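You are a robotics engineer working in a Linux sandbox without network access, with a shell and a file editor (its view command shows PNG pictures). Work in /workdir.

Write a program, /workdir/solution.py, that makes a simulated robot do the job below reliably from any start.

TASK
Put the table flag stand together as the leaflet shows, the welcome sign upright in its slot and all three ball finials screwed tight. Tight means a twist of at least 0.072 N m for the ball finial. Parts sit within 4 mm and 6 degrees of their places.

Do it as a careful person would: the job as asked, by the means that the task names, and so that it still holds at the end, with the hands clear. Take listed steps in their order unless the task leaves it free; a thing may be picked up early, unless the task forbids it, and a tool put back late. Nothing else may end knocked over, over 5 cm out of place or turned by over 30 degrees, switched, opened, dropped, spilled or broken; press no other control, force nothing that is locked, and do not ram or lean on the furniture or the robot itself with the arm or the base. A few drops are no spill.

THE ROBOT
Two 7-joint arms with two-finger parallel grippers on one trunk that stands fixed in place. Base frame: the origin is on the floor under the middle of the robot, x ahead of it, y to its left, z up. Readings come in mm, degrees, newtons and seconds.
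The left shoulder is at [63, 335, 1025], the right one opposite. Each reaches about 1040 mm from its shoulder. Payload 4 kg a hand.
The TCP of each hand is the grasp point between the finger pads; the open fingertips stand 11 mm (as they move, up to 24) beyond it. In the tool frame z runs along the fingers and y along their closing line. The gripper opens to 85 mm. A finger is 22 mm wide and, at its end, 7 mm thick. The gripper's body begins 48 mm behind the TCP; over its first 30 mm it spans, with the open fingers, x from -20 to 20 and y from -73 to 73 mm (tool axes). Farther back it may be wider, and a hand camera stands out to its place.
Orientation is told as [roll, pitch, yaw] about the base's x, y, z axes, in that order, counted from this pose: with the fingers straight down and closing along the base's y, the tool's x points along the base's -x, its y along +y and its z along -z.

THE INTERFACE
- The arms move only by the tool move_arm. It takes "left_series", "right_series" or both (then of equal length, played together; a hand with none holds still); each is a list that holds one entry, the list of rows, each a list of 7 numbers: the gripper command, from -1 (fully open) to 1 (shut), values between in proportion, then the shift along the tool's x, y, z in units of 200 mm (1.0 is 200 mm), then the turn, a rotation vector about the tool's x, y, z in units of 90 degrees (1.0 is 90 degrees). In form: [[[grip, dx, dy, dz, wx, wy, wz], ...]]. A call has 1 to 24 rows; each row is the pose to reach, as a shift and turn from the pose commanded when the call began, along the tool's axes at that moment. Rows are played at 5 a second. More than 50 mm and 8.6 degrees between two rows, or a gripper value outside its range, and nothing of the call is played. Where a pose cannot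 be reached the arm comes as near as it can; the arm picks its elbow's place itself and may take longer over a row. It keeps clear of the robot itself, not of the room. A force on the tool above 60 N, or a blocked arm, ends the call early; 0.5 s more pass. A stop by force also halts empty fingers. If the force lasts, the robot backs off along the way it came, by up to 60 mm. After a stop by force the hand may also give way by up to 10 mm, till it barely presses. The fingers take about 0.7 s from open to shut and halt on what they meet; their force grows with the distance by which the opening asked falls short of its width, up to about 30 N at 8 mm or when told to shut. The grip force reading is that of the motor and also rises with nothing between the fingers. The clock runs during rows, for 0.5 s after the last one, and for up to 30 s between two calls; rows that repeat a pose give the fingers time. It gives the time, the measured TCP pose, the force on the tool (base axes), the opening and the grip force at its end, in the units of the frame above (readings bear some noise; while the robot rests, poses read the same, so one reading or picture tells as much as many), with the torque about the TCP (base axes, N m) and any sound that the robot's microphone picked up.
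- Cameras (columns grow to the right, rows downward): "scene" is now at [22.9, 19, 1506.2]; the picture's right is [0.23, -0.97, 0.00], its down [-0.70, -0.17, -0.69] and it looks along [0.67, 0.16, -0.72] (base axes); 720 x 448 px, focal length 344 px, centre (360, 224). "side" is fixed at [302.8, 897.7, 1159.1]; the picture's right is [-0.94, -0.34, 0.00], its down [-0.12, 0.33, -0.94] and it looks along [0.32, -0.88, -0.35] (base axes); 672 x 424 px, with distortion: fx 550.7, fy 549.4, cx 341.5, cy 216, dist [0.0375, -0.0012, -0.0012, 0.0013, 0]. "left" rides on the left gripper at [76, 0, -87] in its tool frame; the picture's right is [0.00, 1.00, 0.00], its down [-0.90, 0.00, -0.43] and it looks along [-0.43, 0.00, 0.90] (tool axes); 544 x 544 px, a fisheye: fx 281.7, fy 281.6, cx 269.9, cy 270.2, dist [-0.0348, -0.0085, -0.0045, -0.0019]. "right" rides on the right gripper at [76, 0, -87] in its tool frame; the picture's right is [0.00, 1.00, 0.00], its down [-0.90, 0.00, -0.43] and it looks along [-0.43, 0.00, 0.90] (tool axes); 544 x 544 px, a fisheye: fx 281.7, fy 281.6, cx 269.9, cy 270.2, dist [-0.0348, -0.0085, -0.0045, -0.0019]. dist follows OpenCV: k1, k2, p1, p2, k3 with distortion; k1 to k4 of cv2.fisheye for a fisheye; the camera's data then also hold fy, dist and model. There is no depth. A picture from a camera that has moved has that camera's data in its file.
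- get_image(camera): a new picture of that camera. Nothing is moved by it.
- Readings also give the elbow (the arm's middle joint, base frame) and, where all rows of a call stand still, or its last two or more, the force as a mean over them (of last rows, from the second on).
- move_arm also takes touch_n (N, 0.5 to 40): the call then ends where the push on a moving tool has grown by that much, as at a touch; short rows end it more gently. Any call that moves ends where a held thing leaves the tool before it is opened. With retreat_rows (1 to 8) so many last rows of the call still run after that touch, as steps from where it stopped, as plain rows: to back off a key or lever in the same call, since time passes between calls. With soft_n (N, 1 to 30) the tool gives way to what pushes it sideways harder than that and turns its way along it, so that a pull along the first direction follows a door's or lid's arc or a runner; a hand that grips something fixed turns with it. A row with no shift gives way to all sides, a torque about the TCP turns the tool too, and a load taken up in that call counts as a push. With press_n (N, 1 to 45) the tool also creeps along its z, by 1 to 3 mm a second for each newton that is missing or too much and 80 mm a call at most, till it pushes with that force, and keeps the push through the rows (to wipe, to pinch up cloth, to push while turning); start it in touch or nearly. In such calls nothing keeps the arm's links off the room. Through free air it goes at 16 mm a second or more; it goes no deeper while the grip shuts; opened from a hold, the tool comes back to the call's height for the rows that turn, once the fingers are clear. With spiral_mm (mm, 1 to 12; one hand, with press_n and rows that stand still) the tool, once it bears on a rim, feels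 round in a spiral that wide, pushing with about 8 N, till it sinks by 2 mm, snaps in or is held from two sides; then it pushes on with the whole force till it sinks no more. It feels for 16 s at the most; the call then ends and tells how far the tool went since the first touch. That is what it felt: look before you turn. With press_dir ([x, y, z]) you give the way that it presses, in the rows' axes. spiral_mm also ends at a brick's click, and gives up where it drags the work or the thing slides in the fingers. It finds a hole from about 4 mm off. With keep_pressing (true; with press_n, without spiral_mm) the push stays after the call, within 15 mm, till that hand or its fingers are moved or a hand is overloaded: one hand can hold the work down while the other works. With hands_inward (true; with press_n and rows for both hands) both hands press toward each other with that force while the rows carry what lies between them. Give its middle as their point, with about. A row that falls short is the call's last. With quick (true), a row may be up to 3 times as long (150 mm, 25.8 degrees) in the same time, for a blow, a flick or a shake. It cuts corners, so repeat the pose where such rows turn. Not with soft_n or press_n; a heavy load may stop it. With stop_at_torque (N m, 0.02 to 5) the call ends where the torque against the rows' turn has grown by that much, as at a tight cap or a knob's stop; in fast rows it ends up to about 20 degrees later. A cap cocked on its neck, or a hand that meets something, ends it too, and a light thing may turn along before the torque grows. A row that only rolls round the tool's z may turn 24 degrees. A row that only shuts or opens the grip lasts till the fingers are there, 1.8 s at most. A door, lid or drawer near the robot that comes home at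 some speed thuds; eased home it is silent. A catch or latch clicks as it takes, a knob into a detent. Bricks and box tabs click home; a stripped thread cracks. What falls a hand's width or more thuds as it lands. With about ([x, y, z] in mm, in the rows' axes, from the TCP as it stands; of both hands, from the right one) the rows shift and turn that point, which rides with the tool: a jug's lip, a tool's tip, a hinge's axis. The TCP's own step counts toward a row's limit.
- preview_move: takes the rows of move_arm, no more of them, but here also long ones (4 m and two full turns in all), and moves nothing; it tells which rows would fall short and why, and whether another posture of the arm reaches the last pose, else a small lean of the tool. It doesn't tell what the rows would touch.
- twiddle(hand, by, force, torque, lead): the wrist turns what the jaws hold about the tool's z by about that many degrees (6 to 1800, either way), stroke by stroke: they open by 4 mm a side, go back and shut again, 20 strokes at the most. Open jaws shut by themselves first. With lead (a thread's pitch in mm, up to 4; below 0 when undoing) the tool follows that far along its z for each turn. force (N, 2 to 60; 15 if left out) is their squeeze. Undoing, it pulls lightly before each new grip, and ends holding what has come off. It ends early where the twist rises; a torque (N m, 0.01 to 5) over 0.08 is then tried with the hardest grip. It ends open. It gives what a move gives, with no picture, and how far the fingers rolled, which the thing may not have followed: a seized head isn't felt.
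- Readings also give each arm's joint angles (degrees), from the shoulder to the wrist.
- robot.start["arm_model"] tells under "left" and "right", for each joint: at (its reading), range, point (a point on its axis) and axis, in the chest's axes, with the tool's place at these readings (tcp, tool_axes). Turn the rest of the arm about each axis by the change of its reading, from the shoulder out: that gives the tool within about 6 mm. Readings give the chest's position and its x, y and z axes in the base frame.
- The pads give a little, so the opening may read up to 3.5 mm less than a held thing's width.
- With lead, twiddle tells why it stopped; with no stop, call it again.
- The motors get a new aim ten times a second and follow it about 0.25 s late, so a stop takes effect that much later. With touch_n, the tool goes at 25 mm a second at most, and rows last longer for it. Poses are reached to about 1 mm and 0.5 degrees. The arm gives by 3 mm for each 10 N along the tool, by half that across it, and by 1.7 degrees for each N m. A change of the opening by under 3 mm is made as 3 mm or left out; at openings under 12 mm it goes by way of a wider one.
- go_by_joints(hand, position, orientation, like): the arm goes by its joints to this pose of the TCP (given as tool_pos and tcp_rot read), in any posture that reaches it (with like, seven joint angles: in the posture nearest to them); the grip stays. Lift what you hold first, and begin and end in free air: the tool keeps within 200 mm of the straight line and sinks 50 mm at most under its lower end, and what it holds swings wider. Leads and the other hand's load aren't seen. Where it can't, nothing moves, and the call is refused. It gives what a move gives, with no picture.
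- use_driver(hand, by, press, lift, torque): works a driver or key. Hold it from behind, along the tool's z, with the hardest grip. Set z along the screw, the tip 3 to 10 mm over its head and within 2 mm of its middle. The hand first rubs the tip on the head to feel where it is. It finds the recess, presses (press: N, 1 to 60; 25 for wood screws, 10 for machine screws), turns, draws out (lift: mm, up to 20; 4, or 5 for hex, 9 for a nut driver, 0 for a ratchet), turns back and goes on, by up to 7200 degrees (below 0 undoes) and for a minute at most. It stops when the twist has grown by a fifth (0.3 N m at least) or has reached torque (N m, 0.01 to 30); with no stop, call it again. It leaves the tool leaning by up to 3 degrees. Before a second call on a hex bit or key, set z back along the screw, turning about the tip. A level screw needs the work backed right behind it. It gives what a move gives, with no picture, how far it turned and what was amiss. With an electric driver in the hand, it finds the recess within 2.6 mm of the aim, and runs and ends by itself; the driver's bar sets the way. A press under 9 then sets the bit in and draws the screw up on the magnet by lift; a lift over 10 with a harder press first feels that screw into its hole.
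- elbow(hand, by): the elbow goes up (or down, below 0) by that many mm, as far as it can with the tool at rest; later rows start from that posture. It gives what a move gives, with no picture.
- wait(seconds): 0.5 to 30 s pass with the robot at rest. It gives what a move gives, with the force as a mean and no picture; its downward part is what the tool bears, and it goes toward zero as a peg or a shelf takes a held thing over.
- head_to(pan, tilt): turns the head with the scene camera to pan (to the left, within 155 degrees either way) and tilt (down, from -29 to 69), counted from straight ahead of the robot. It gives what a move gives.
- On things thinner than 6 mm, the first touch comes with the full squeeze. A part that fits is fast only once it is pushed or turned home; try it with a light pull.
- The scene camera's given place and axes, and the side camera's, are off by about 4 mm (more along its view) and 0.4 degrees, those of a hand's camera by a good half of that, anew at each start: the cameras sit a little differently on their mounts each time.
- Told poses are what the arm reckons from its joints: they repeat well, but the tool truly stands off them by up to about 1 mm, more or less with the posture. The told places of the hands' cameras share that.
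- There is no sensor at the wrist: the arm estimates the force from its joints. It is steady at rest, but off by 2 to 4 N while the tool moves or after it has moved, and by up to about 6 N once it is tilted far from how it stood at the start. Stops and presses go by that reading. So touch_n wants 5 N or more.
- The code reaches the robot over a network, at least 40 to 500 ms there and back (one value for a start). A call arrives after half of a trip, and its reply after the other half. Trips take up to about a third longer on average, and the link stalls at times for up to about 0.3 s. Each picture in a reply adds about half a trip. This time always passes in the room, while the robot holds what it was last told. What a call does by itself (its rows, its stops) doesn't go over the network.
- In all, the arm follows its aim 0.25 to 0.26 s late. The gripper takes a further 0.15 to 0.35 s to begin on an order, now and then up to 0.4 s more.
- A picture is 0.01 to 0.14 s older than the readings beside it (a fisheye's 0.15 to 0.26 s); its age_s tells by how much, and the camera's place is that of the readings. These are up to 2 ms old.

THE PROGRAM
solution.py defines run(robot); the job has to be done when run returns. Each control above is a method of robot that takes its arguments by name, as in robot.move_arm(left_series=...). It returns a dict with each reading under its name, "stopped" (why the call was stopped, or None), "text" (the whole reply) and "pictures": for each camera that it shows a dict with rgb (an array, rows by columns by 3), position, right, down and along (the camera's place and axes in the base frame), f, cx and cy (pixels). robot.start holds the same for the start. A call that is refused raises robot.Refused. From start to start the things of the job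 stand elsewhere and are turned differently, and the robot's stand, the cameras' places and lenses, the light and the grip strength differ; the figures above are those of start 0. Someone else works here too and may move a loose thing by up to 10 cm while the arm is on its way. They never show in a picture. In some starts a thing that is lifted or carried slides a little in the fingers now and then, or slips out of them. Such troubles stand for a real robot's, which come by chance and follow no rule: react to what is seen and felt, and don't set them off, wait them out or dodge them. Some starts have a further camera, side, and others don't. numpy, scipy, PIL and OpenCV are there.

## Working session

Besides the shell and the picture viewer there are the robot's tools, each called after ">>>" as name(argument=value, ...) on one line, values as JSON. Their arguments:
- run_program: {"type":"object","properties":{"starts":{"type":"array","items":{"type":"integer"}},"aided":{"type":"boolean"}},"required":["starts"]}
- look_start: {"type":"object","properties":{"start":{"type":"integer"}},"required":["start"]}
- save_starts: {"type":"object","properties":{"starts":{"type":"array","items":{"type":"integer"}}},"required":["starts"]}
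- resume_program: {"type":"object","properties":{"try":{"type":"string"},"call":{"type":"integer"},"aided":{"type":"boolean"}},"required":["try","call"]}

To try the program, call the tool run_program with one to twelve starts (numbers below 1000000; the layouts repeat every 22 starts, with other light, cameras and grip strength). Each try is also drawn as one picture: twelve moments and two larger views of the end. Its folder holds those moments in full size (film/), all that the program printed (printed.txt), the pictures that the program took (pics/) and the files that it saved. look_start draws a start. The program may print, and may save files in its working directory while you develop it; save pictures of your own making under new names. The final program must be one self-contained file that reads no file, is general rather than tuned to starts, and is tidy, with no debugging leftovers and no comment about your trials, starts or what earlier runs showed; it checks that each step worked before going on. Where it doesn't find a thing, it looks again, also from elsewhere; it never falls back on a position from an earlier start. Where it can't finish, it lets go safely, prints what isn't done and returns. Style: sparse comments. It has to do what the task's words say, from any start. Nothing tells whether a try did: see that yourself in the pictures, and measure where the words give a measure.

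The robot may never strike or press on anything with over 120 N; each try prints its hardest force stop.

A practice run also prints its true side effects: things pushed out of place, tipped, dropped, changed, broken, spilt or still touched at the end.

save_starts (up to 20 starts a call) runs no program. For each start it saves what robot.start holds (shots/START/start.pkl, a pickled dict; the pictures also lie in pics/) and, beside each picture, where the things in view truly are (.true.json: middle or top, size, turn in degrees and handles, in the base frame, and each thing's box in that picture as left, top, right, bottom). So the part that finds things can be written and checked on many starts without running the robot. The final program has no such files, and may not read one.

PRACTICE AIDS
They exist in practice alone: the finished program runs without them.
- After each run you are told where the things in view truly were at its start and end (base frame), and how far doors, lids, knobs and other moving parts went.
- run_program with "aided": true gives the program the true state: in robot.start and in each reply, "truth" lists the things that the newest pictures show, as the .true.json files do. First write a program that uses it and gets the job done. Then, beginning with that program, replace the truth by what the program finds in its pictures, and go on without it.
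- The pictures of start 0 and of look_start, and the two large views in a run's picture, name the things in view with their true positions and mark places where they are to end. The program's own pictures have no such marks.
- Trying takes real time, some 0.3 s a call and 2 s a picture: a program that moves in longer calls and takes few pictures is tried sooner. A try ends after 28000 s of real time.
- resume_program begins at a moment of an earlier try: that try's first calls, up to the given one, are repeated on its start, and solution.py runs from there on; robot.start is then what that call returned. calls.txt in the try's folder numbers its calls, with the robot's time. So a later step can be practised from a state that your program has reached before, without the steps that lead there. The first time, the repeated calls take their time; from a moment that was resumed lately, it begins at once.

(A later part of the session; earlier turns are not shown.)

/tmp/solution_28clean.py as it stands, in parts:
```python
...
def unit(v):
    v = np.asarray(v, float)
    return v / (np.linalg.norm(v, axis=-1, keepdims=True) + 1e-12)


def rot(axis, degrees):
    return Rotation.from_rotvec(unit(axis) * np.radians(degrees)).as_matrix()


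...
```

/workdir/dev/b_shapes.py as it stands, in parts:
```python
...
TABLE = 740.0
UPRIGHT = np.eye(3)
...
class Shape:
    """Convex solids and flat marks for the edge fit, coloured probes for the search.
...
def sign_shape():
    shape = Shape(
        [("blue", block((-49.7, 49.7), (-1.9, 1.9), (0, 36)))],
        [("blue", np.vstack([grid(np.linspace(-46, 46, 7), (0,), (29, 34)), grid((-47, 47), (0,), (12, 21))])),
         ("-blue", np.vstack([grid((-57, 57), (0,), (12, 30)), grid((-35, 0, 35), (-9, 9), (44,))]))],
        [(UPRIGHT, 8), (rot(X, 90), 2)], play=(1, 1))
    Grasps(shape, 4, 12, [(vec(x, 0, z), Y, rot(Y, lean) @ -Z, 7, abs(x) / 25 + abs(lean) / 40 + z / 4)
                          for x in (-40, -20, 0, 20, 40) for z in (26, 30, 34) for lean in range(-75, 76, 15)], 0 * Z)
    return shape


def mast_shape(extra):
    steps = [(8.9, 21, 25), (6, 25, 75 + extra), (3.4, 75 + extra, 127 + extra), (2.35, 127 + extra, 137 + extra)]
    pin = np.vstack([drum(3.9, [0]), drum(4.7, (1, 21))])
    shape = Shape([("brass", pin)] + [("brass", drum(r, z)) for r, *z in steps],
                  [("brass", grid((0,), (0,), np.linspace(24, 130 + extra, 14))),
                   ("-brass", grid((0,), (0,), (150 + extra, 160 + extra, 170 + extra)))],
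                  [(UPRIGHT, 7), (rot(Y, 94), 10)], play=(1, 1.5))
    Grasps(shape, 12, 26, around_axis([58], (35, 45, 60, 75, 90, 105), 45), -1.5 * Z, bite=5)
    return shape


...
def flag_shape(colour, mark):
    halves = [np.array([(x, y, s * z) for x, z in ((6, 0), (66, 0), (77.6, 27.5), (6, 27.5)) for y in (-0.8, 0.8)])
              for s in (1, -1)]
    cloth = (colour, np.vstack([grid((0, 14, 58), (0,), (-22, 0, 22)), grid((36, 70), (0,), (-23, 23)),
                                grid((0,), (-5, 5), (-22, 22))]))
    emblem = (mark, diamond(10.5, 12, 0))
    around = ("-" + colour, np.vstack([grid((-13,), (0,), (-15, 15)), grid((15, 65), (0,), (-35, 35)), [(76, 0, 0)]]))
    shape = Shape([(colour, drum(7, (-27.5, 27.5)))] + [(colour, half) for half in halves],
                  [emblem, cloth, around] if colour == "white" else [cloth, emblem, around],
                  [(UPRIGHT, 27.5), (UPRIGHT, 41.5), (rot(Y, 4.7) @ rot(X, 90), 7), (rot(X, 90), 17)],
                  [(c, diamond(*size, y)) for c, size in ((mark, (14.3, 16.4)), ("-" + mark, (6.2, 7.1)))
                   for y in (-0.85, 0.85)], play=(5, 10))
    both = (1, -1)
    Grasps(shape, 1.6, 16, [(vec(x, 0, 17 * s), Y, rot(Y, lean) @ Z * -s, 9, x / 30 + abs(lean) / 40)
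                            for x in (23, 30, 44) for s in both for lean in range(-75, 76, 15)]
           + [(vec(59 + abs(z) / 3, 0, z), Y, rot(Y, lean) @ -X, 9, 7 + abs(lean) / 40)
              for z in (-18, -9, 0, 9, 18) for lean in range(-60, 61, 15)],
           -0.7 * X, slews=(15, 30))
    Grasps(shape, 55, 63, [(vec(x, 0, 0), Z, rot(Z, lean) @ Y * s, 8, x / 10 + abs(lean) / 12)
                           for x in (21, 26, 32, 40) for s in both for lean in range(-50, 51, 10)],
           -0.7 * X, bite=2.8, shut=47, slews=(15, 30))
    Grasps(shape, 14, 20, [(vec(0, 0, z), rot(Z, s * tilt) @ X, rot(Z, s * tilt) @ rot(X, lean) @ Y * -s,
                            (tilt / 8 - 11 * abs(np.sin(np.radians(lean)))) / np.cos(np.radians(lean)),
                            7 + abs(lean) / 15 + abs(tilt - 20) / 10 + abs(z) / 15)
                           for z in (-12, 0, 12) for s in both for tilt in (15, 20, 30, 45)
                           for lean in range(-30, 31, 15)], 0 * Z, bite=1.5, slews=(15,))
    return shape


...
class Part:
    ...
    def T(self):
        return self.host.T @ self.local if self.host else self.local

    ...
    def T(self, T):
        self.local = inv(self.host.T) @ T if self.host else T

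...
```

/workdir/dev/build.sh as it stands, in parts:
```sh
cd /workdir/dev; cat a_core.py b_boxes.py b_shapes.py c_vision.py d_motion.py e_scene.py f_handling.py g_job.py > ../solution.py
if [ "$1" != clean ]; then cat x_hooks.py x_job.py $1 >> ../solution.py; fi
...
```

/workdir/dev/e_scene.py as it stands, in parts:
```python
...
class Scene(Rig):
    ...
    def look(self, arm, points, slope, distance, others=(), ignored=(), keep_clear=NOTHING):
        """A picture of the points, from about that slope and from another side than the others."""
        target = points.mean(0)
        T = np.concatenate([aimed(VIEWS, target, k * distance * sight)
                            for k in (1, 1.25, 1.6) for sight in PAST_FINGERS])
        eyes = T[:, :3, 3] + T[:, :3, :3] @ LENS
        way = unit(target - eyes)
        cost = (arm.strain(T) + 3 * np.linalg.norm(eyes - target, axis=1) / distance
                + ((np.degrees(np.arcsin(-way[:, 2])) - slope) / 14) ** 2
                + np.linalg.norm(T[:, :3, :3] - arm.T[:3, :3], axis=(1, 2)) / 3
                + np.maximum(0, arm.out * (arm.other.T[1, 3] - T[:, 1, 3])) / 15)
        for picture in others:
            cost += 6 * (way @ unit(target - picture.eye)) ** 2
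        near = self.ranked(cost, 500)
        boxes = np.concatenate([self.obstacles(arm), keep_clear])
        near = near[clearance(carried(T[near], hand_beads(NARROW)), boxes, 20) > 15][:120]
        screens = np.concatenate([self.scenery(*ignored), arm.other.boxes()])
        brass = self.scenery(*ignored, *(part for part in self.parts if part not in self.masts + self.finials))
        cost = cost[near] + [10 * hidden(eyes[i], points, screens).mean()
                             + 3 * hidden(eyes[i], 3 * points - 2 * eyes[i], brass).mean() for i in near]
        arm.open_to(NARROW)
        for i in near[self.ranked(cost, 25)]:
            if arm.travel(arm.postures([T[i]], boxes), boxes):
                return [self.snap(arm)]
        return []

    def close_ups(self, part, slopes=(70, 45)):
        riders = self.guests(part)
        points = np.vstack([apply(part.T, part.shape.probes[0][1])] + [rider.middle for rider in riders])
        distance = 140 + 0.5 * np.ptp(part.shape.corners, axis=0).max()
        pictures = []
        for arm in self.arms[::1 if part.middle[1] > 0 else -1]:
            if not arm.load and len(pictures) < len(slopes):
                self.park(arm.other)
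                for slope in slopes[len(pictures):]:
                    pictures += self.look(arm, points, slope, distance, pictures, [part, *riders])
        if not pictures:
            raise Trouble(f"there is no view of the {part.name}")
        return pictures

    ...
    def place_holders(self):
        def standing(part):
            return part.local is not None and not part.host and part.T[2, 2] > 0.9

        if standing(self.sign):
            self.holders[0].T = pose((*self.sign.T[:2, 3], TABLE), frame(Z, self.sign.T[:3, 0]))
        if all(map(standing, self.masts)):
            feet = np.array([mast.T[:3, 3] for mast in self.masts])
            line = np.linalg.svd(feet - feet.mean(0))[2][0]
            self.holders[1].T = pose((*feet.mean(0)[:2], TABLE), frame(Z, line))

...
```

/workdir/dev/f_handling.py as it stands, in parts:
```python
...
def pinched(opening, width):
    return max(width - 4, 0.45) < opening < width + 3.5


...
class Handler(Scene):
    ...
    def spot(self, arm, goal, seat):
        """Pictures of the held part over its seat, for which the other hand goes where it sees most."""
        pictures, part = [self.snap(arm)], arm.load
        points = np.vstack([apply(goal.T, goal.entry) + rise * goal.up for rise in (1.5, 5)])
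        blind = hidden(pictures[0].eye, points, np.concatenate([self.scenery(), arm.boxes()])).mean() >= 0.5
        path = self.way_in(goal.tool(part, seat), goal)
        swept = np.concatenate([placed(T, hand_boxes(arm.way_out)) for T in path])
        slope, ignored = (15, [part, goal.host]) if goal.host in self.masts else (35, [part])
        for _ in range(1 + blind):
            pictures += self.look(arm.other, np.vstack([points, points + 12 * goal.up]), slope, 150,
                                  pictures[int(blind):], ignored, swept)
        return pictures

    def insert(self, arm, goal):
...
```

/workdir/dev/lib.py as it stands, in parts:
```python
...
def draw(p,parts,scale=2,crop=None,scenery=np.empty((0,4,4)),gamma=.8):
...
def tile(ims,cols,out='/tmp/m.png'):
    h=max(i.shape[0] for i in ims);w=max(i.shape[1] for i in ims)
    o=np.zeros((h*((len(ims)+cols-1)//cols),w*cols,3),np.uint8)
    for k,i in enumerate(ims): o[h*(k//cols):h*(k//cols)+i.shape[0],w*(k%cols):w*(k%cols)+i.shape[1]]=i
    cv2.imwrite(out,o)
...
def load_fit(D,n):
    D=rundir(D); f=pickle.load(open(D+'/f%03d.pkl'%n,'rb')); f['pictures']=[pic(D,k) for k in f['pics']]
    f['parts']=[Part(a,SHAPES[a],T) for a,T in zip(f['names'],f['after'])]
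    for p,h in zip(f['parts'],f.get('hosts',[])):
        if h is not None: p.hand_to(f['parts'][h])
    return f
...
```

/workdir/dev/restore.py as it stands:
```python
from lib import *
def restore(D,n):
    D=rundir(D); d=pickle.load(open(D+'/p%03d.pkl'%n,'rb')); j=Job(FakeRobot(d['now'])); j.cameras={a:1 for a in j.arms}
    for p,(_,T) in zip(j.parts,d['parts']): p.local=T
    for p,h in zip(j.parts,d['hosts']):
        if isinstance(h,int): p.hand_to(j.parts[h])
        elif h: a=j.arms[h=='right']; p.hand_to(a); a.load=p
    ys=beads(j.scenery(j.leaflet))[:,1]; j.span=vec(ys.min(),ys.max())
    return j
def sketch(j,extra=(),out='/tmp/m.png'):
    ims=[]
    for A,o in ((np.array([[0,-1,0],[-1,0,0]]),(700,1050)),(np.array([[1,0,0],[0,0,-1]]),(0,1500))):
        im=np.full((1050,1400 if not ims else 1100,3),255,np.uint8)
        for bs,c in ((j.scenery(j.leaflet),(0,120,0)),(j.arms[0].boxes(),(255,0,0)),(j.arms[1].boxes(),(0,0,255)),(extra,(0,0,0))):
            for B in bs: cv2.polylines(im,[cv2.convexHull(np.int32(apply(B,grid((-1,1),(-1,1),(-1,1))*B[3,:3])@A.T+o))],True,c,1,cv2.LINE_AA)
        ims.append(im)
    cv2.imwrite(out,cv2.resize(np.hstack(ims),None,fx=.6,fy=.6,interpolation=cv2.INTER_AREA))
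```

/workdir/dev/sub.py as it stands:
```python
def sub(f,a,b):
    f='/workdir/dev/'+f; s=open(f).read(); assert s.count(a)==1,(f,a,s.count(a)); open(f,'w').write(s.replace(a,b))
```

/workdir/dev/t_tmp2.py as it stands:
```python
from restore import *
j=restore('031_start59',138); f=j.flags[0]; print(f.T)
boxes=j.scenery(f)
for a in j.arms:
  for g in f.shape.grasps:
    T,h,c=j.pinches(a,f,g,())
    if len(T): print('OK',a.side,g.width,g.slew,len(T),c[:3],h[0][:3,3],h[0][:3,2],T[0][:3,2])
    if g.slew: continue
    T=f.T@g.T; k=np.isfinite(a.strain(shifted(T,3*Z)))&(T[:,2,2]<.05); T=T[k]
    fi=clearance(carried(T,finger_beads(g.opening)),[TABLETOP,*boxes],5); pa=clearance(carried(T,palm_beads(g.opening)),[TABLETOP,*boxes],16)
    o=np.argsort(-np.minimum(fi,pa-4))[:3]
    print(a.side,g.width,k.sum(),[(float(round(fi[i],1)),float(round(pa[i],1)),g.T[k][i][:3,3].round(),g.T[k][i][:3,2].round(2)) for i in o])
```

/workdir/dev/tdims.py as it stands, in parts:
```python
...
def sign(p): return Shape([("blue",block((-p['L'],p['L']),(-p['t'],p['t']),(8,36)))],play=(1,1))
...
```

View /tmp/m.png

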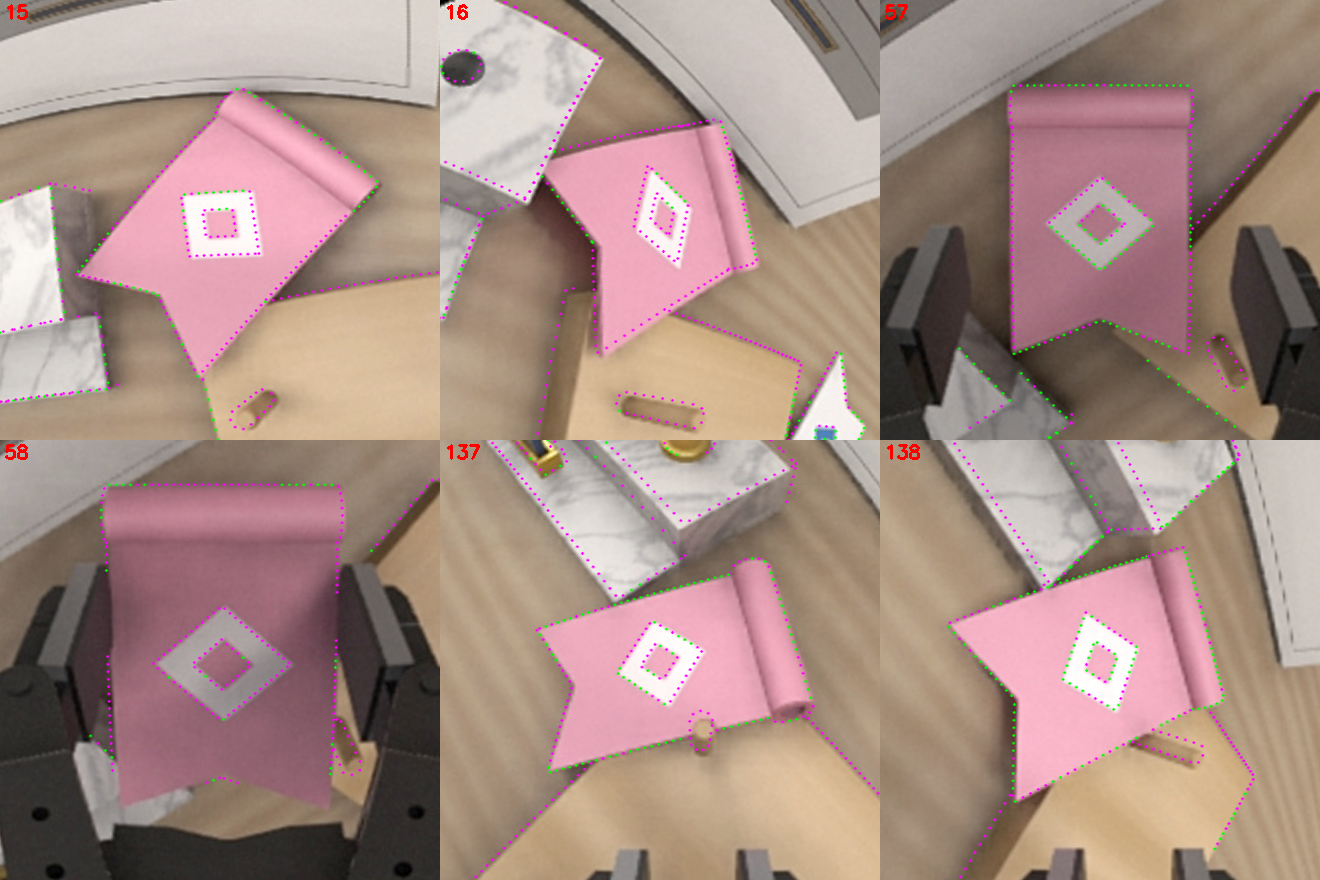

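```bash
cd /workdir/dev; export OMP_NUM_THREADS=1; python t_tmp2.py; grep -h -E "pick .*flag" ../runs/03[01]_*/log.txt ../runs/028_*/log.txt | awk '{print $6,$7,$8}' | sort | uniq -c; grep -h "^Could" ../runs/031_*/log.txt ../runs/028_*/log.txt | cut -c1-140 | sort | uniq -c | sort -rn
```

```text
[[ -0.95  -0.06   0.32 755.28]
 [  0.3    0.24   0.92 -24.87]
 [ -0.13   0.97  -0.21 757.34]
 [  0.     0.     0.     1.  ]]
left 1.6 42 [(-13.1, -30.2, array([ 34.,   0., -28.]), array([-0.71,  0.  ,  0.71])), (-9.6, -30.8, array([ 79.,   0., -26.]), array([-0.87,  0.  ,  0.5 ])), (-9.6, -30.8, array([ 79.,   0., -26.]), array([-0.87,  0.  ,  0.5 ]))]
left 55 48 [(-4.9, 3.8, array([32., 12.,  0.]), array([-0., -1., -0.])), (-4.9, 7.7, array([28., 12.,  0.]), array([-0.17, -0.98, -0.  ])), (-4.9, 4.7, array([28., 12.,  0.]), array([-0.17, -0.98, -0.  ]))]
left 14 0 []
right 1.6 66 [(-13.4, -25.6, array([ 19.,   0., -32.]), array([0.26, 0.  , 0.97])), (-13.4, -25.6, array([ 19.,   0., -32.]), array([0.26, 0.  , 0.97])), (-12.9, -26.6, array([ 26.,   0., -32.]), array([0.26, 0.  , 0.97]))]
right 55 36 [(-5.7, 9.0, array([34., 12.,  0.]), array([-0.17, -0.98, -0.  ])), (-5.7, 8.2, array([34., 12.,  0.]), array([-0.17, -0.98, -0.  ])), (-6.0, 8.9, array([30., 12.,  0.]), array([-0.34, -0.94, -0.  ]))]
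right 14 2 [(3.8, 16.0, array([ -7.,  24., -27.]), array([ 0.22, -0.84,  0.5 ])), (3.8, 16.0, array([ -7.,  24., -27.]), array([ 0.22, -0.84,  0.5 ]))]
     11 w14 slew 0
      1 w2 slew -30
     56 w2 slew 0
     12 w55 slew 0
      3 w55 slew 15
      7 Could not put the white flag on: there is no grasp for the white flag
      5 Could not put a finial on: the ball finial isn't to be found
      3 Could not put the sign in its slot: the welcome sign can't be placed as it is held
      3 Could not put the pink flag on: there is no grasp for the pink flag
      2 Could not set a mast: there is no grasp for the tall mast
      2 Could not screw a finial tight: the right arm finds no way there
      2 Could not bring the pink flag forward: the fingers closed to 58 mm
      1 Could not set a mast: the tall mast has moved
      1 Could not set a mast: the short mast has moved
      1 Could not set a mast: stopped (left hand): the held thing left the tool; the commanded pose is now the measured one
      1 Could not put the white flag on: the left arm finds no way there
      1 Could not put the sign in its slot: the welcome sign has moved
      1 Could not put the sign in its slot: the base isn't where it was
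      1 Could not put a finial on: the ball finial isn't where it was
      1 Could not put a finial on: the ball finial doesn't go in
      1 Could not put a finial on: stopped (left hand): the held thing left the tool; the commanded pose is now the measured one
      1 Could not draw the base nearer: the left arm fell short
      1 Could not bring the white flag forward: something is in the fingers' way
      1 Could not bring the pink flag forward: the fingers closed to 59 mm
      1 Could not bring the pink flag forward: stopped (left hand): the held thing left the tool; the commanded pose is now the measured one
```

```bash
cd /workdir/dev; export OMP_NUM_THREADS=1; grep -n -B32 -A3 "doesn't go in" ../runs/031_start64/log.txt | cut -c1-330
```

```text
211-  1614 examine ball finial True p154 [562.3 218.3 749.1] err [-1.7  0.3  0.1] yaw -93/-93 tilt 87/88
212-  1614 pick ball finial left w18 slew 0 lean 12 [563.5 227.1 767.1]
213-  1638  close_in left open 17.7 off [ 0.3 -0.1 -0.5] F [-0.9, 0.8, 2.1] | f79 p155 ball f 22/42 d[ 0.7 -0.6 -0. ] err [-1.  -0.3  0.1] yaw -93/-93 tilt 87/88
214-  1641  fit_load f80 p156 ball f 30/43 d[ 0.2  0.1 -0.9] err [-1.  -0.1 -0.8] tilt 84/88
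215-  1659  carry True lean 72
216-  1668  fit_load f81 p157,158 base 144/192 56/91 d[ 0.9 -0.8  0.4] err [ 0.4 -1.2  0.4] yaw -95/-95 tilt 0/0; tall m 71/99 41/55 d[ 0.8 -1.   0.5] err [ 0.7 -1.6  0.5] tilt 0/0; red fl 127/154 99/149 d[ 0.6 -1.2 -0.1] err [ 0.3 -2.   0.2] yaw -50/-50 tilt 1/2; ball f 12/42 6/16 d[ 0.4 -0.8  0. ] err [-0.  -1.4 -0.3] tilt 3/4
217-  1670  carry False lean 72
218-  1674  fit_load f82 p159,160 base 146/190 55/89 d[0.2 0.1 0.4] err [ 0.6 -1.1  0.4] yaw -95/-95 tilt 0/0; tall m 72/97 42/54 d[0.2 0.3 0.5] err [ 0.9 -1.5  0.5] tilt 0/0; red fl 128/157 99/146 d[ 0.1  0.5 -0. ] err [ 0.4 -1.8  0.2] yaw -50/-50 tilt 1/2; ball f 20/38 5/20 d[ 0.8 -0.6  2. ] err [ 2.2 -2.2  1.4] tilt 21/4
219-  1686  carry True lean 92
220-  1697  fit_load f83 p161,162 base 0/0 193/292 d[1.  0.1 0.9] err [ 1.7 -1.   0.9] yaw -95/-95 tilt 0/0; tall m 61/76 43/64 d[0.9 0.3 1.2] err [ 1.7 -1.3  1.2] tilt 0/0; red fl 153/182 138/186 d[0.7 0.3 0.7] err [ 1.2 -1.7  1. ] yaw -50/-50 tilt 1/2; ball f 18/40 0/7 d[ 0.4  0.1 -1.2] err [ 1.4 -2.   1.9] tilt 3/17
221-  1701   ! move_arm stopped in row 3 (left hand): touch 
222-  1707  fit_load f84 p163,164 base 0/0 184/294 d[ 0.4 -0.2  1.2] err [ 2.  -1.3  1.2] yaw -95/-95 tilt 0/0; tall m 68/84 41/61 d[ 0.6 -0.8  1.4] err [ 2.4 -1.4  1.4] tilt 1/1; red fl 145/178 131/184 d[ 0.5 -1.2  0.6] err [ 2.  -1.2  1.9] yaw -50/-50 tilt 2/2; ball f 16/34 3/7 d[-0.3 -0.3 -0. ] err [ 1.4 -1.6  1.1] tilt 1/21
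223-  1707  offset [0.8 3.7 1.8]
224-  1713  fit_load f85 p165,166 base 0/0 152/294 d[ 0.3  0.4 -0.9] err [ 2.3 -0.9 -0.9] yaw -95/-95 tilt 0/0; tall m 63/83 45/61 d[-0.2 -0.   1.7] err [ 2.2 -1.3  1.7] tilt 1/1; red fl 151/177 139/183 d[-0.5 -0.2  1. ] err [ 1.7 -1.4  2. ] yaw -50/-50 tilt 2/2; ball f 14/37 2/7 d[0.1 0.3 0.2] err [ 1.3 -1.4  1.3] tilt 0/20
225-  1713  offset [1.4 3.7 1.4]
226-  1716  carry False lean 95
227-  1743  fit_load f86 p167,168,169 base 0/0 125/191 0/0 d[-0.9 -0.3  0.8] err [ 1.4 -1.1  0.8] yaw -95/-95 tilt 0/0; tall m 59/70 59/75 0/5 d[-1.   0.7  1. ] err [ 1.6 -1.3  1. ] tilt 0/0; red fl 154/187 102/148 17/30 d[-1.1  1.3  0.8] err [ 1.1 -0.7  0.9] yaw -50/-50 tilt 1/2; ball f 13/42 2/12 8/20 d[1.  0.2 0.7] err [ 2.7 
228-  1746  carry False lean 92
229-  1750  fit_load f87 p170,171 base 0/0 0/0 d[-0.7  0.3  0.9] err [ 0.8 -0.8  0.9] yaw -95/-95 tilt 0/0; tall m 60/74 1/3 d[-0.   0.1  1.1] err [ 1.5 -1.5  1.1] tilt 1/0; red fl 146/180 17/29 d[ 0.3 -0.1  0.5] err [ 1.5 -1.1  0.8] yaw -50/-50 tilt 1/2; ball f 17/39 6/25 d[-0.1 -0.1  0.1] err [ 2.6 -1.9  2.3] tilt 6/16
230-  1752  carry False lean 95
231-  1755  fit_load f88 p172,173 base 0/0 0/0 d[-0.5  0.1  0.9] err [ 0.3 -0.7  0.9] yaw -95/-95 tilt 0/0; tall m 52/72 2/6 d[-0.4  0.2  1.1] err [ 1.  -1.3  1.1] tilt 1/0; red fl 141/182 26/39 d[-0.3  0.1  0.8] err [ 1.1 -0.8  0.9] yaw -50/-50 tilt 1/2; ball f 19/41 12/25 d[ 0.6 -0.2  0.8] err [ 3.  -1.9  3.2] tilt 1/20
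232-  1760   ! move_arm stopped in row 3 (left hand): touch 
233-  1762   ! move_arm stopped in row 3 (left hand): touch 
234-  1781   ! move_arm {'the left tool went since the first touch': [0.6, 3.9, -3.5]} [[0.6, 3.9, -3.5]]
235-  1785  fit_load f89 p174,175 base 0/0 0/0 d[ 1.1 -0.4  1.5] err [ 1.4 -1.2  1.5] yaw -95/-95 tilt 0/0; tall m 68/89 6/12 d[4.1 0.4 1.6] err [ 2.2 -1.9  1.6] tilt 3/2; red fl 135/169 19/50 d[6.1 1.1 0.8] err [ 2.3 -1.6  1.8] yaw -50/-50 tilt 3/3; ball f 22/38 7/23 d[ 0.4 -0.2  0.7] err [ 2.6 -2.   4.5] tilt 1/21
236-  1785  offset [4.8 2.8 3.2]
237-  1790  fit_load f90 p176,177 base 0/0 0/0 d[-0.   0.6  1.5] err [ 1.3 -0.6  1.5] yaw -95/-95 tilt 0/0; tall m 65/89 4/11 d[0.4 0.9 1.7] err [ 1.7 -1.2  1.6] tilt 3/2; red fl 136/168 21/46 d[0.5 1.  1.5] err [ 1.9 -1.9  1.9] yaw -50/-50 tilt 3/3; ball f 21/39 7/26 d[ 1.1 -0.3  0.9] err [ 4.4 -2.3  5.3] tilt 2/21
238-  1790  offset [3.9 3.7 4.4]
239-  1794  carry False lean 93
240-  1823  fit_load f91 p178,179,180 base 0/0 0/0 0/0 d[-0.4  0.5  1.1] err [ 0.9 -0.   1.1] yaw -95/-95 tilt 0/0; tall m 62/76 0/8 1/3 d[-3.1 -0.7  1.4] err [ 1.5 -1.1  1.3] tilt 1/0; red fl 132/183 28/101 10/17 d[-4.9 -1.6  1.7] err [ 2.  -1.6  1.1] yaw -50/-50 tilt 1/2; ball f 13/37 13/19 14/18 d[-2.6  1.3 -4.4] err [ 1.3 -1
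241-  1826  carry False lean 75
242-  1829  fit_load f92 p181,182 base 122/156 0/0 d[-0.7 -0.3  0.7] err [ 0.2 -0.4  0.7] yaw -95/-95 tilt 0/0; tall m 60/88 0/0 d[-0.9 -0.4  0.6] err [ 1.4 -1.2  0.6] tilt 1/0; red fl 122/158 0/0 d[-0.9 -0.5  0.4] err [ 2.  -1.7  0.1] yaw -50/-50 tilt 2/2; ball f 14/44 0/2 d[ 0.4 -0.7  1.1] err [ 2.7 -2.1  0.2] tilt 3/1
243:Could not put a finial on: the ball finial doesn't go in
244-  1829 review 
245-  1877 examine base True p184 [717.   46.8 754.7] err [ 0.  -0.2 -0.3] yaw -95/-95 tilt 0/0
246-  1877  inspect f93 p183,184 base 264/371 209/283 d[-0.1  0.1 -0.1] err [-0.  -0.1 -0.1] yaw -95/-95 tilt 0/0; welcom 26/34 24/36 d[-0.  -0.1 -0.2] err [ 0.4 -0.3 -0.2] yaw 85/-94 tilt 0/0
```

```bash
cd /workdir/dev; export OMP_NUM_THREADS=1; cat > zf.py <<'E'
from lib import *
# zf.py run half fN... : the fitted parts drawn in each picture of a fit, round the last part
D,h=sys.argv[1],int(sys.argv[2]); ims=[]; size=int(os.environ.get('S',330))
for n in sys.argv[3:]:
    f=load_fit(D,int(n))
    for p in f['pictures']:
        im=draw(p,[] if os.environ.get('RAW') else f['parts'],size/2/h,(f['parts'][-1].middle,h),f['scenery']); cv2.putText(im,'f%s p%d'%(n,p.n),(4,18),0,.6,(0,0,255),2); ims.append(im)
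tile(ims,int(os.environ.get('C',4)))
E
python zf.py 031_start64 60 81 82 83 86 91
```

```text
(no output)
```

View /tmp/m.png

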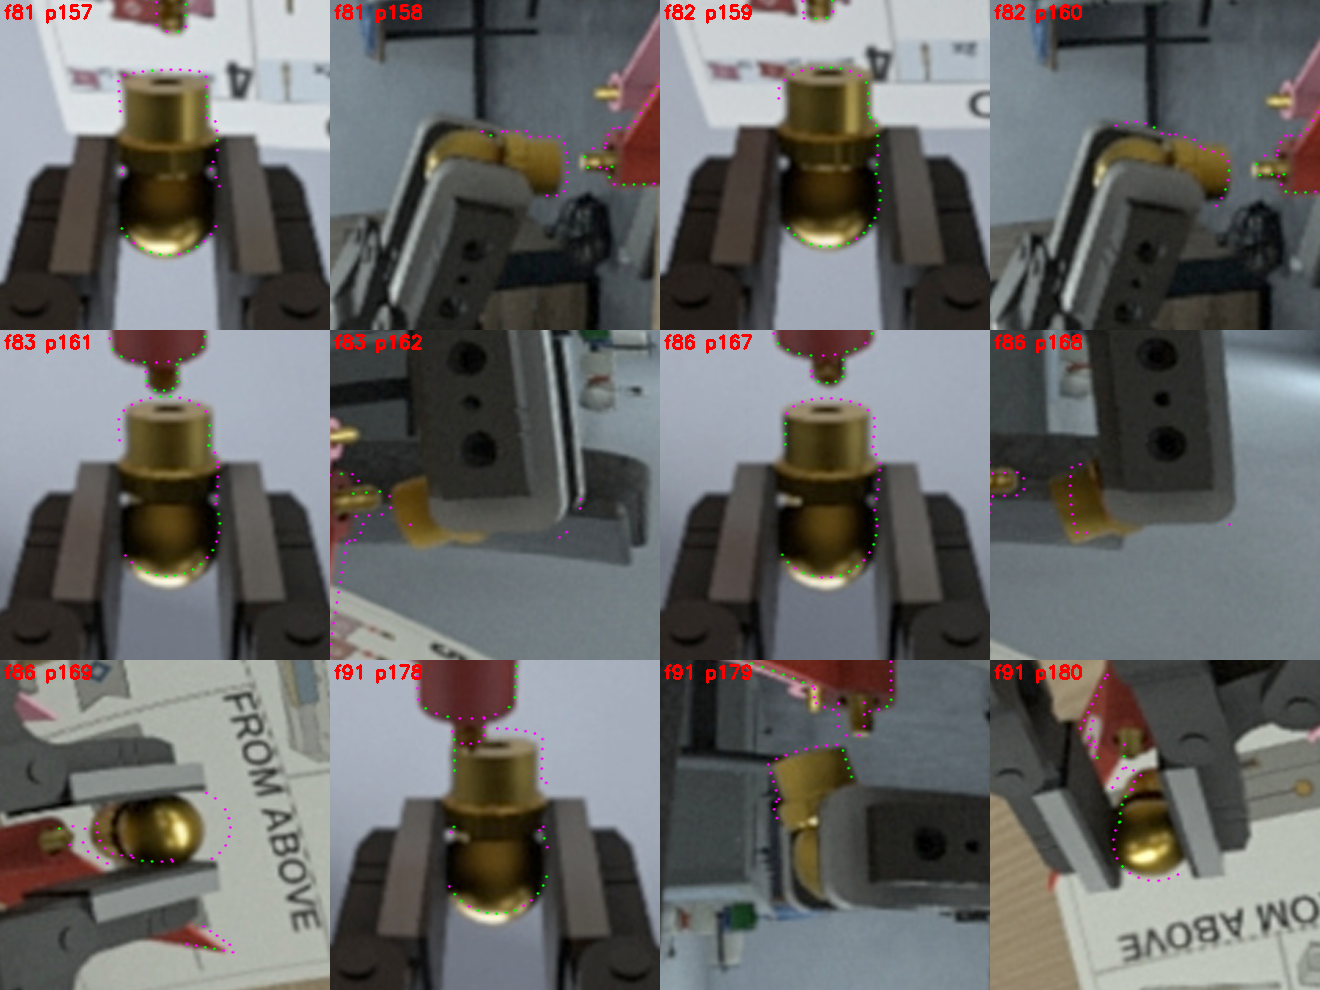

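```bash
cd /workdir/dev; export OMP_NUM_THREADS=1; mkdir -p old31; cp [a-g]_*.py old31/; cat > /tmp/e.py <<'E'
import sys; sys.path.insert(0,'/workdir/dev')
from sub import sub
sub('f_handling.py','return max(width - 4, 0.45) < opening < width + 3.5','return max(width - 4, 0.45) < opening < 1.06 * width + 3')
sub('b_shapes.py','''for x in (21, 26, 32, 40) for s in both for lean in range(-50, 51, 10)],
           -0.7 * X, bite=2.8, shut=47, slews=(15, 30))''','''for x in (21, 26, 32, 40, 49, 58) for s in both for lean in range(-50, 51, 10)],
           -0.7 * X, bite=2.8, shut=47, slews=(8, 15, 30))''')
sub('b_shapes.py','[(UPRIGHT, 8), (rot(X, 90), 2)], play=(1, 1))','[(UPRIGHT, 8), (UPRIGHT, 0), (rot(X, 90), 2)], play=(1, 1))')
sub('b_shapes.py','''    shape = Shape([("brass", pin)]''','''    slope = 2.9 / (52 + extra)
    shape = Shape([("brass", pin)]''')
sub('b_shapes.py','[(UPRIGHT, 7), (rot(Y, 94), 10)], play=(1, 1.5))','[(UPRIGHT, 7), (rot(Y, 90 + np.degrees(slope)), 8.9 + 23 * slope)], play=(1, 1.5))')
sub('e_scene.py','''        """A picture of the points, from about that slope and from another side than the others."""''','''        """A picture of the points, from about that slope and from another side than the places in others."""''')
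sub('e_scene.py','''        for picture in others:
            cost += 6 * (way @ unit(target - picture.eye)) ** 2''','''        for eye in others:
            cost += 6 * (way @ unit(target - eye)) ** 2''')
sub('e_scene.py','pictures += self.look(arm, points, slope, distance, pictures, [part, *riders])','pictures += self.look(arm, points, slope, distance, [p.eye for p in pictures], [part, *riders])')
sub('e_scene.py','        if standing(self.sign):','        if standing(self.sign) and self.sign.T[2, 3] > TABLE + 4:')
sub('f_handling.py','''        for _ in range(1 + blind):
            pictures += self.look(arm.other, np.vstack([points, points + 12 * goal.up]), slope, 150,
                                  pictures[int(blind):], ignored, swept)
''','''        edge_on = [part.middle + 1000 * part.T[:3, 0]] * 2 * (part is self.sign)
        for _ in range(1 + blind):
            pictures += self.look(arm.other, np.vstack([points, points + 12 * goal.up]), slope, 150,
                                  [picture.eye for picture in pictures[int(blind):]] + edge_on, ignored, swept)
''')
E
python /tmp/e.py; python t_tmp2.py; grep -n -B6 -A3 "finds no way there" ../runs/031_start{54,64}/log.txt | cut -c1-250
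```

```text
[[ -0.95  -0.06   0.32 755.28]
 [  0.3    0.24   0.92 -24.87]
 [ -0.13   0.97  -0.21 757.34]
 [  0.     0.     0.     1.  ]]
left 1.6 42 [(-13.1, -30.2, array([ 34.,   0., -28.]), array([-0.71,  0.  ,  0.71])), (-9.6, -30.8, array([ 79.,   0., -26.]), array([-0.87,  0.  ,  0.5 ])), (-9.6, -30.8, array([ 79.,   0., -26.]), array([-0.87,  0.  ,  0.5 ]))]
left 55 72 [(-4.8, 9.6, array([58., 12.,  0.]), array([-0., -1., -0.])), (-4.8, 16.0, array([58., 12.,  0.]), array([-0., -1., -0.])), (-4.9, 3.8, array([32., 12.,  0.]), array([-0., -1., -0.]))]
left 14 0 []
right 1.6 66 [(-13.4, -25.6, array([ 19.,   0., -32.]), array([0.26, 0.  , 0.97])), (-13.4, -25.6, array([ 19.,   0., -32.]), array([0.26, 0.  , 0.97])), (-12.9, -26.6, array([ 26.,   0., -32.]), array([0.26, 0.  , 0.97]))]
right 55 56 [(-5.7, 9.0, array([34., 12.,  0.]), array([-0.17, -0.98, -0.  ])), (-5.7, 8.2, array([34., 12.,  0.]), array([-0.17, -0.98, -0.  ])), (-6.0, 8.9, array([30., 12.,  0.]), array([-0.34, -0.94, -0.  ]))]
right 14 2 [(3.8, 16.0, array([ -7.,  24., -27.]), array([ 0.22, -0.84,  0.5 ])), (3.8, 16.0, array([ -7.,  24., -27.]), array([ 0.22, -0.84,  0.5 ]))]
../runs/031_start54/log.txt-318-  2110  fit_load f122 p209,210 base 0/0 75/150 d[0.  0.2 0.6] err [0.7 0.5 0.6] yaw 90/90 tilt 0/0; short  63/91 18/33 d[-0.1  0.4  0.7] err [1.5 0.7 0.2] tilt 0/1; pink f 165/208 18/27 d[ 2.  -2.6  0.3] err [ 1.  -0. 
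../runs/031_start54/log.txt-319-  2110  offset [ 1.2 -0.4  3.4]
../runs/031_start54/log.txt-320-  2118  offset [ 0.6 -0.9  0.4]
../runs/031_start54/log.txt-321-  2118  confirm f123 p211,212 base 106/138 75/147 d[-0.1  0.1  1.1] err [0.5 0.6 1.1] yaw 90/90 tilt 0/0; short  58/78 19/31 d[ 0.4 -0.2  0.6] err [1.  0.4 0.1] tilt 0/0; pink f 118/150 16/25 d[ 0.7 -0.3 -0. ] err [ 0.
../runs/031_start54/log.txt-322-  2118 STEP ['screw a finial tight'] cpu 159
../runs/031_start54/log.txt-323-  2118  screwing_plan ('left', array([ 18. ,  36.3, -83.7]), array([710.4,  42.1, 810.9]), 'lean 80')
../runs/031_start54/log.txt:324:Could not screw a finial tight: the right arm finds no way there
../runs/031_start54/log.txt-325-  2126 review 
../runs/031_start54/log.txt-326-  2150 examine base True p214 [735.2 129.7 755.7] err [-0.8  0.7  0.7] yaw 90/90 tilt 0/0
../runs/031_start54/log.txt-327-  2150  inspect f124 p213,214 base 151/203 124/179 d[ 0.2 -0.3  0.1] err [-0.6  0.5  0.1] yaw 90/90 tilt 0/0; welcom 3/6 5/10 d[ 0.3 -0.3  0.1] err [-0.9  1.6  0.1] yaw -90/-90 tilt 0/0
--
../runs/031_start64/log.txt-363-  2498  fit_load f143 p250,251 base 162/206 163/232 d[-0.2  0.2  1.5] err [ 1.3 -1.1  1.5] yaw -95/-95 tilt 0/0; short  75/90 29/43 d[-0.3 -0.1  2. ] err [ 1.  -1.7  1.5] tilt 2/1; pink f 122/178 84/105 d[-0.6 -0.   1.
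../runs/031_start64/log.txt-364-  2498  offset [1.7 1.4 3. ]
../runs/031_start64/log.txt-365-  2509  offset [ 0.8 -0.5  0.5]
../runs/031_start64/log.txt-366-  2509  confirm f144 p252,253 base 92/224 160/232 d[-0.1 -0.3  2. ] err [ 1.2 -1.4  2. ] yaw -95/-95 tilt 0/0; short  56/75 28/42 d[-1.   0.4  2.2] err [ 1.1 -1.2  1.6] tilt 1/0; pink f 99/135 72/102 d[-1.8  0.9  2.7] 
../runs/031_start64/log.txt-367-  2509 STEP ['screw a finial tight'] cpu 186
../runs/031_start64/log.txt-368-  2509  screwing_plan ('left', array([ 18. ,  43.9, -76.1]), array([727.4, 136.6, 806.4]), 'lean 80')
../runs/031_start64/log.txt:369:Could not screw a finial tight: the right arm finds no way there
../runs/031_start64/log.txt-370-  2522 review 
../runs/031_start64/log.txt-371-  2547 examine base True p255 [715.1  47.6 754.8] err [-1.9  0.6 -0.2] yaw -95/-95 tilt 0/0
../runs/031_start64/log.txt-372-  2547  inspect f145 p254,255 base 243/373 235/333 d[-0.3 -0.3 -0.8] err [-2.2  0.3 -0.8] yaw -95/-95 tilt 0/0; welcom 18/34 23/31 d[-0.2 -0.2 -0.9] err [-1.6  0.6 -0.9] yaw 85/-94 tilt 0/0
```

```bash
cd /workdir/dev; cat mkexp.py; cat exp.py | head -40; cat sub.py; grep -n -E "^ *[0-9]+" ../runs/031_start59/calls.txt | sed -n '1,5p'; awk '$0 ~ /left the tool/' ../runs/031_start59/calls.txt | head; wc -l ../runs/031_start59/calls.txt
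```

```text
import pickle,sys
S=pickle.load(open('/workdir/shots/0/start.pkl','rb'))
src=''.join(open(f'/workdir/dev/{f}.py').read() for f in 'a_core b_boxes b_shapes c_vision d_motion e_scene f_handling g_job'.split())
src+='\nARM=%r\nnp.set_printoptions(precision=2,suppress=True,linewidth=170)\n'%(S['arm_model'],)+open(sys.argv[1]).read()
compile(src,'x','exec'); open('/workdir/solution.py','w').write(src)

import pickle
np.set_printoptions(precision=2,suppress=True,linewidth=170)
CAM=vec(76,0,-87); LOOK=unit(vec(-.43,0,.903))
class B:
    def __init__(s,robot):
        s.r=robot; s.last=robot.start; s.n=0
        s.g={h:(-1 if robot.start[h+'_opening']>80 else 1) for h in HANDS}
        s.ch={h:Chain(ARM[h],vec(0,0,1025)) for h in HANDS}
        s.cmd={h:s.T(h) for h in HANDS}
    def T(s,h): return pose(s.last[h+'_tool_pos'],Rotation.from_euler('xyz',s.last[h+'_tcp_rot'],degrees=True).as_matrix()@DOWN)
    def q(s,h): return np.array(s.last[h+'_joint angles'])
    def rep(s,h,tag=''):
        r=s.last; print(tag,h,r['clock'],'p',r[h+'_tool_pos'],r[h+'_tcp_rot'],'F',r[h+'_wrist_force'],'T',r[h+'_torque'],'open',r[h+'_opening'],r[h+'_finger_force'])
    def call(s,name,show=False,**k):
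        r=getattr(s.r,name)(**k)
        if 'left_tool_pos' in r: s.last=r
        ex={a:b for a,b in r.items() if a not in ('text','pictures','truth','clock','taken') and not a.startswith(('left_','right_','chest','head')) and 'allow a turn' not in a and b is not None}
        if show: print(name,r['text'])
        elif ex: print('  !',name,ex)
        return r
    def go(s,h,T,g=None,step=40,astep=8,hold=0,show=False,**k):
        if g is not None: s.g[h]=g
        while True:
            A=s.cmd[h]; D=inv(A)@T; d=D[:3,3]; w=rotvec(D[:3,:3])
            n=max(1,int(np.ceil(max(norm(d)/step,norm(w)/astep))))
            m=min(n+hold,24)
            rows=[[float(x) for x in (s.g[h],*(d*min(i,n)/n/200),*(w*min(i,n)/n/90))] for i in range(1,m+1)]
            r=s.call('move_arm',show=show,**{h+'_series':[rows]},**k)
            s.cmd[h]=blend(A,T,min(m,n)/n)
            if r['stopped'] or gap(s.cmd[h],s.T(h))[0]>3 or 'press_n' in k or 'soft_n' in k: s.cmd[h]=s.T(h)
            if n<=24 or r['stopped']: return r
    def rel(s,h,d,**k): return s.go(h,shifted(s.cmd[h],vec(*d)),**k)
    def grip(s,h,w,**k):
        return s.go(h,s.cmd[h],g=float(np.clip(1-2*w/85,-1,1)),**k)
    def jump(s,h,T,also=()):
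        c=s.ch[h]; q=c.postures(T)
        if not len(q): print('NO IK',T[:3,3]); return None
        el=c.forward(q)[2][:,3]
        sc=np.minimum(c.margin(q),25)*2+el[:,2]*.1-np.abs(q-s.q(h)).sum(1)*.05
def sub(f,a,b):
    f='/workdir/dev/'+f; s=open(f).read(); assert s.count(a)==1,(f,a,s.count(a)); open(f,'w').write(s.replace(a,b))
1:1 6.7 s go_by_joints
2:2 14.5 s go_by_joints
3:3 15.7 s wait
4:4 15.8 s get_image
5:5 19.0 s go_by_joints
637 ../runs/031_start59/calls.txt
```

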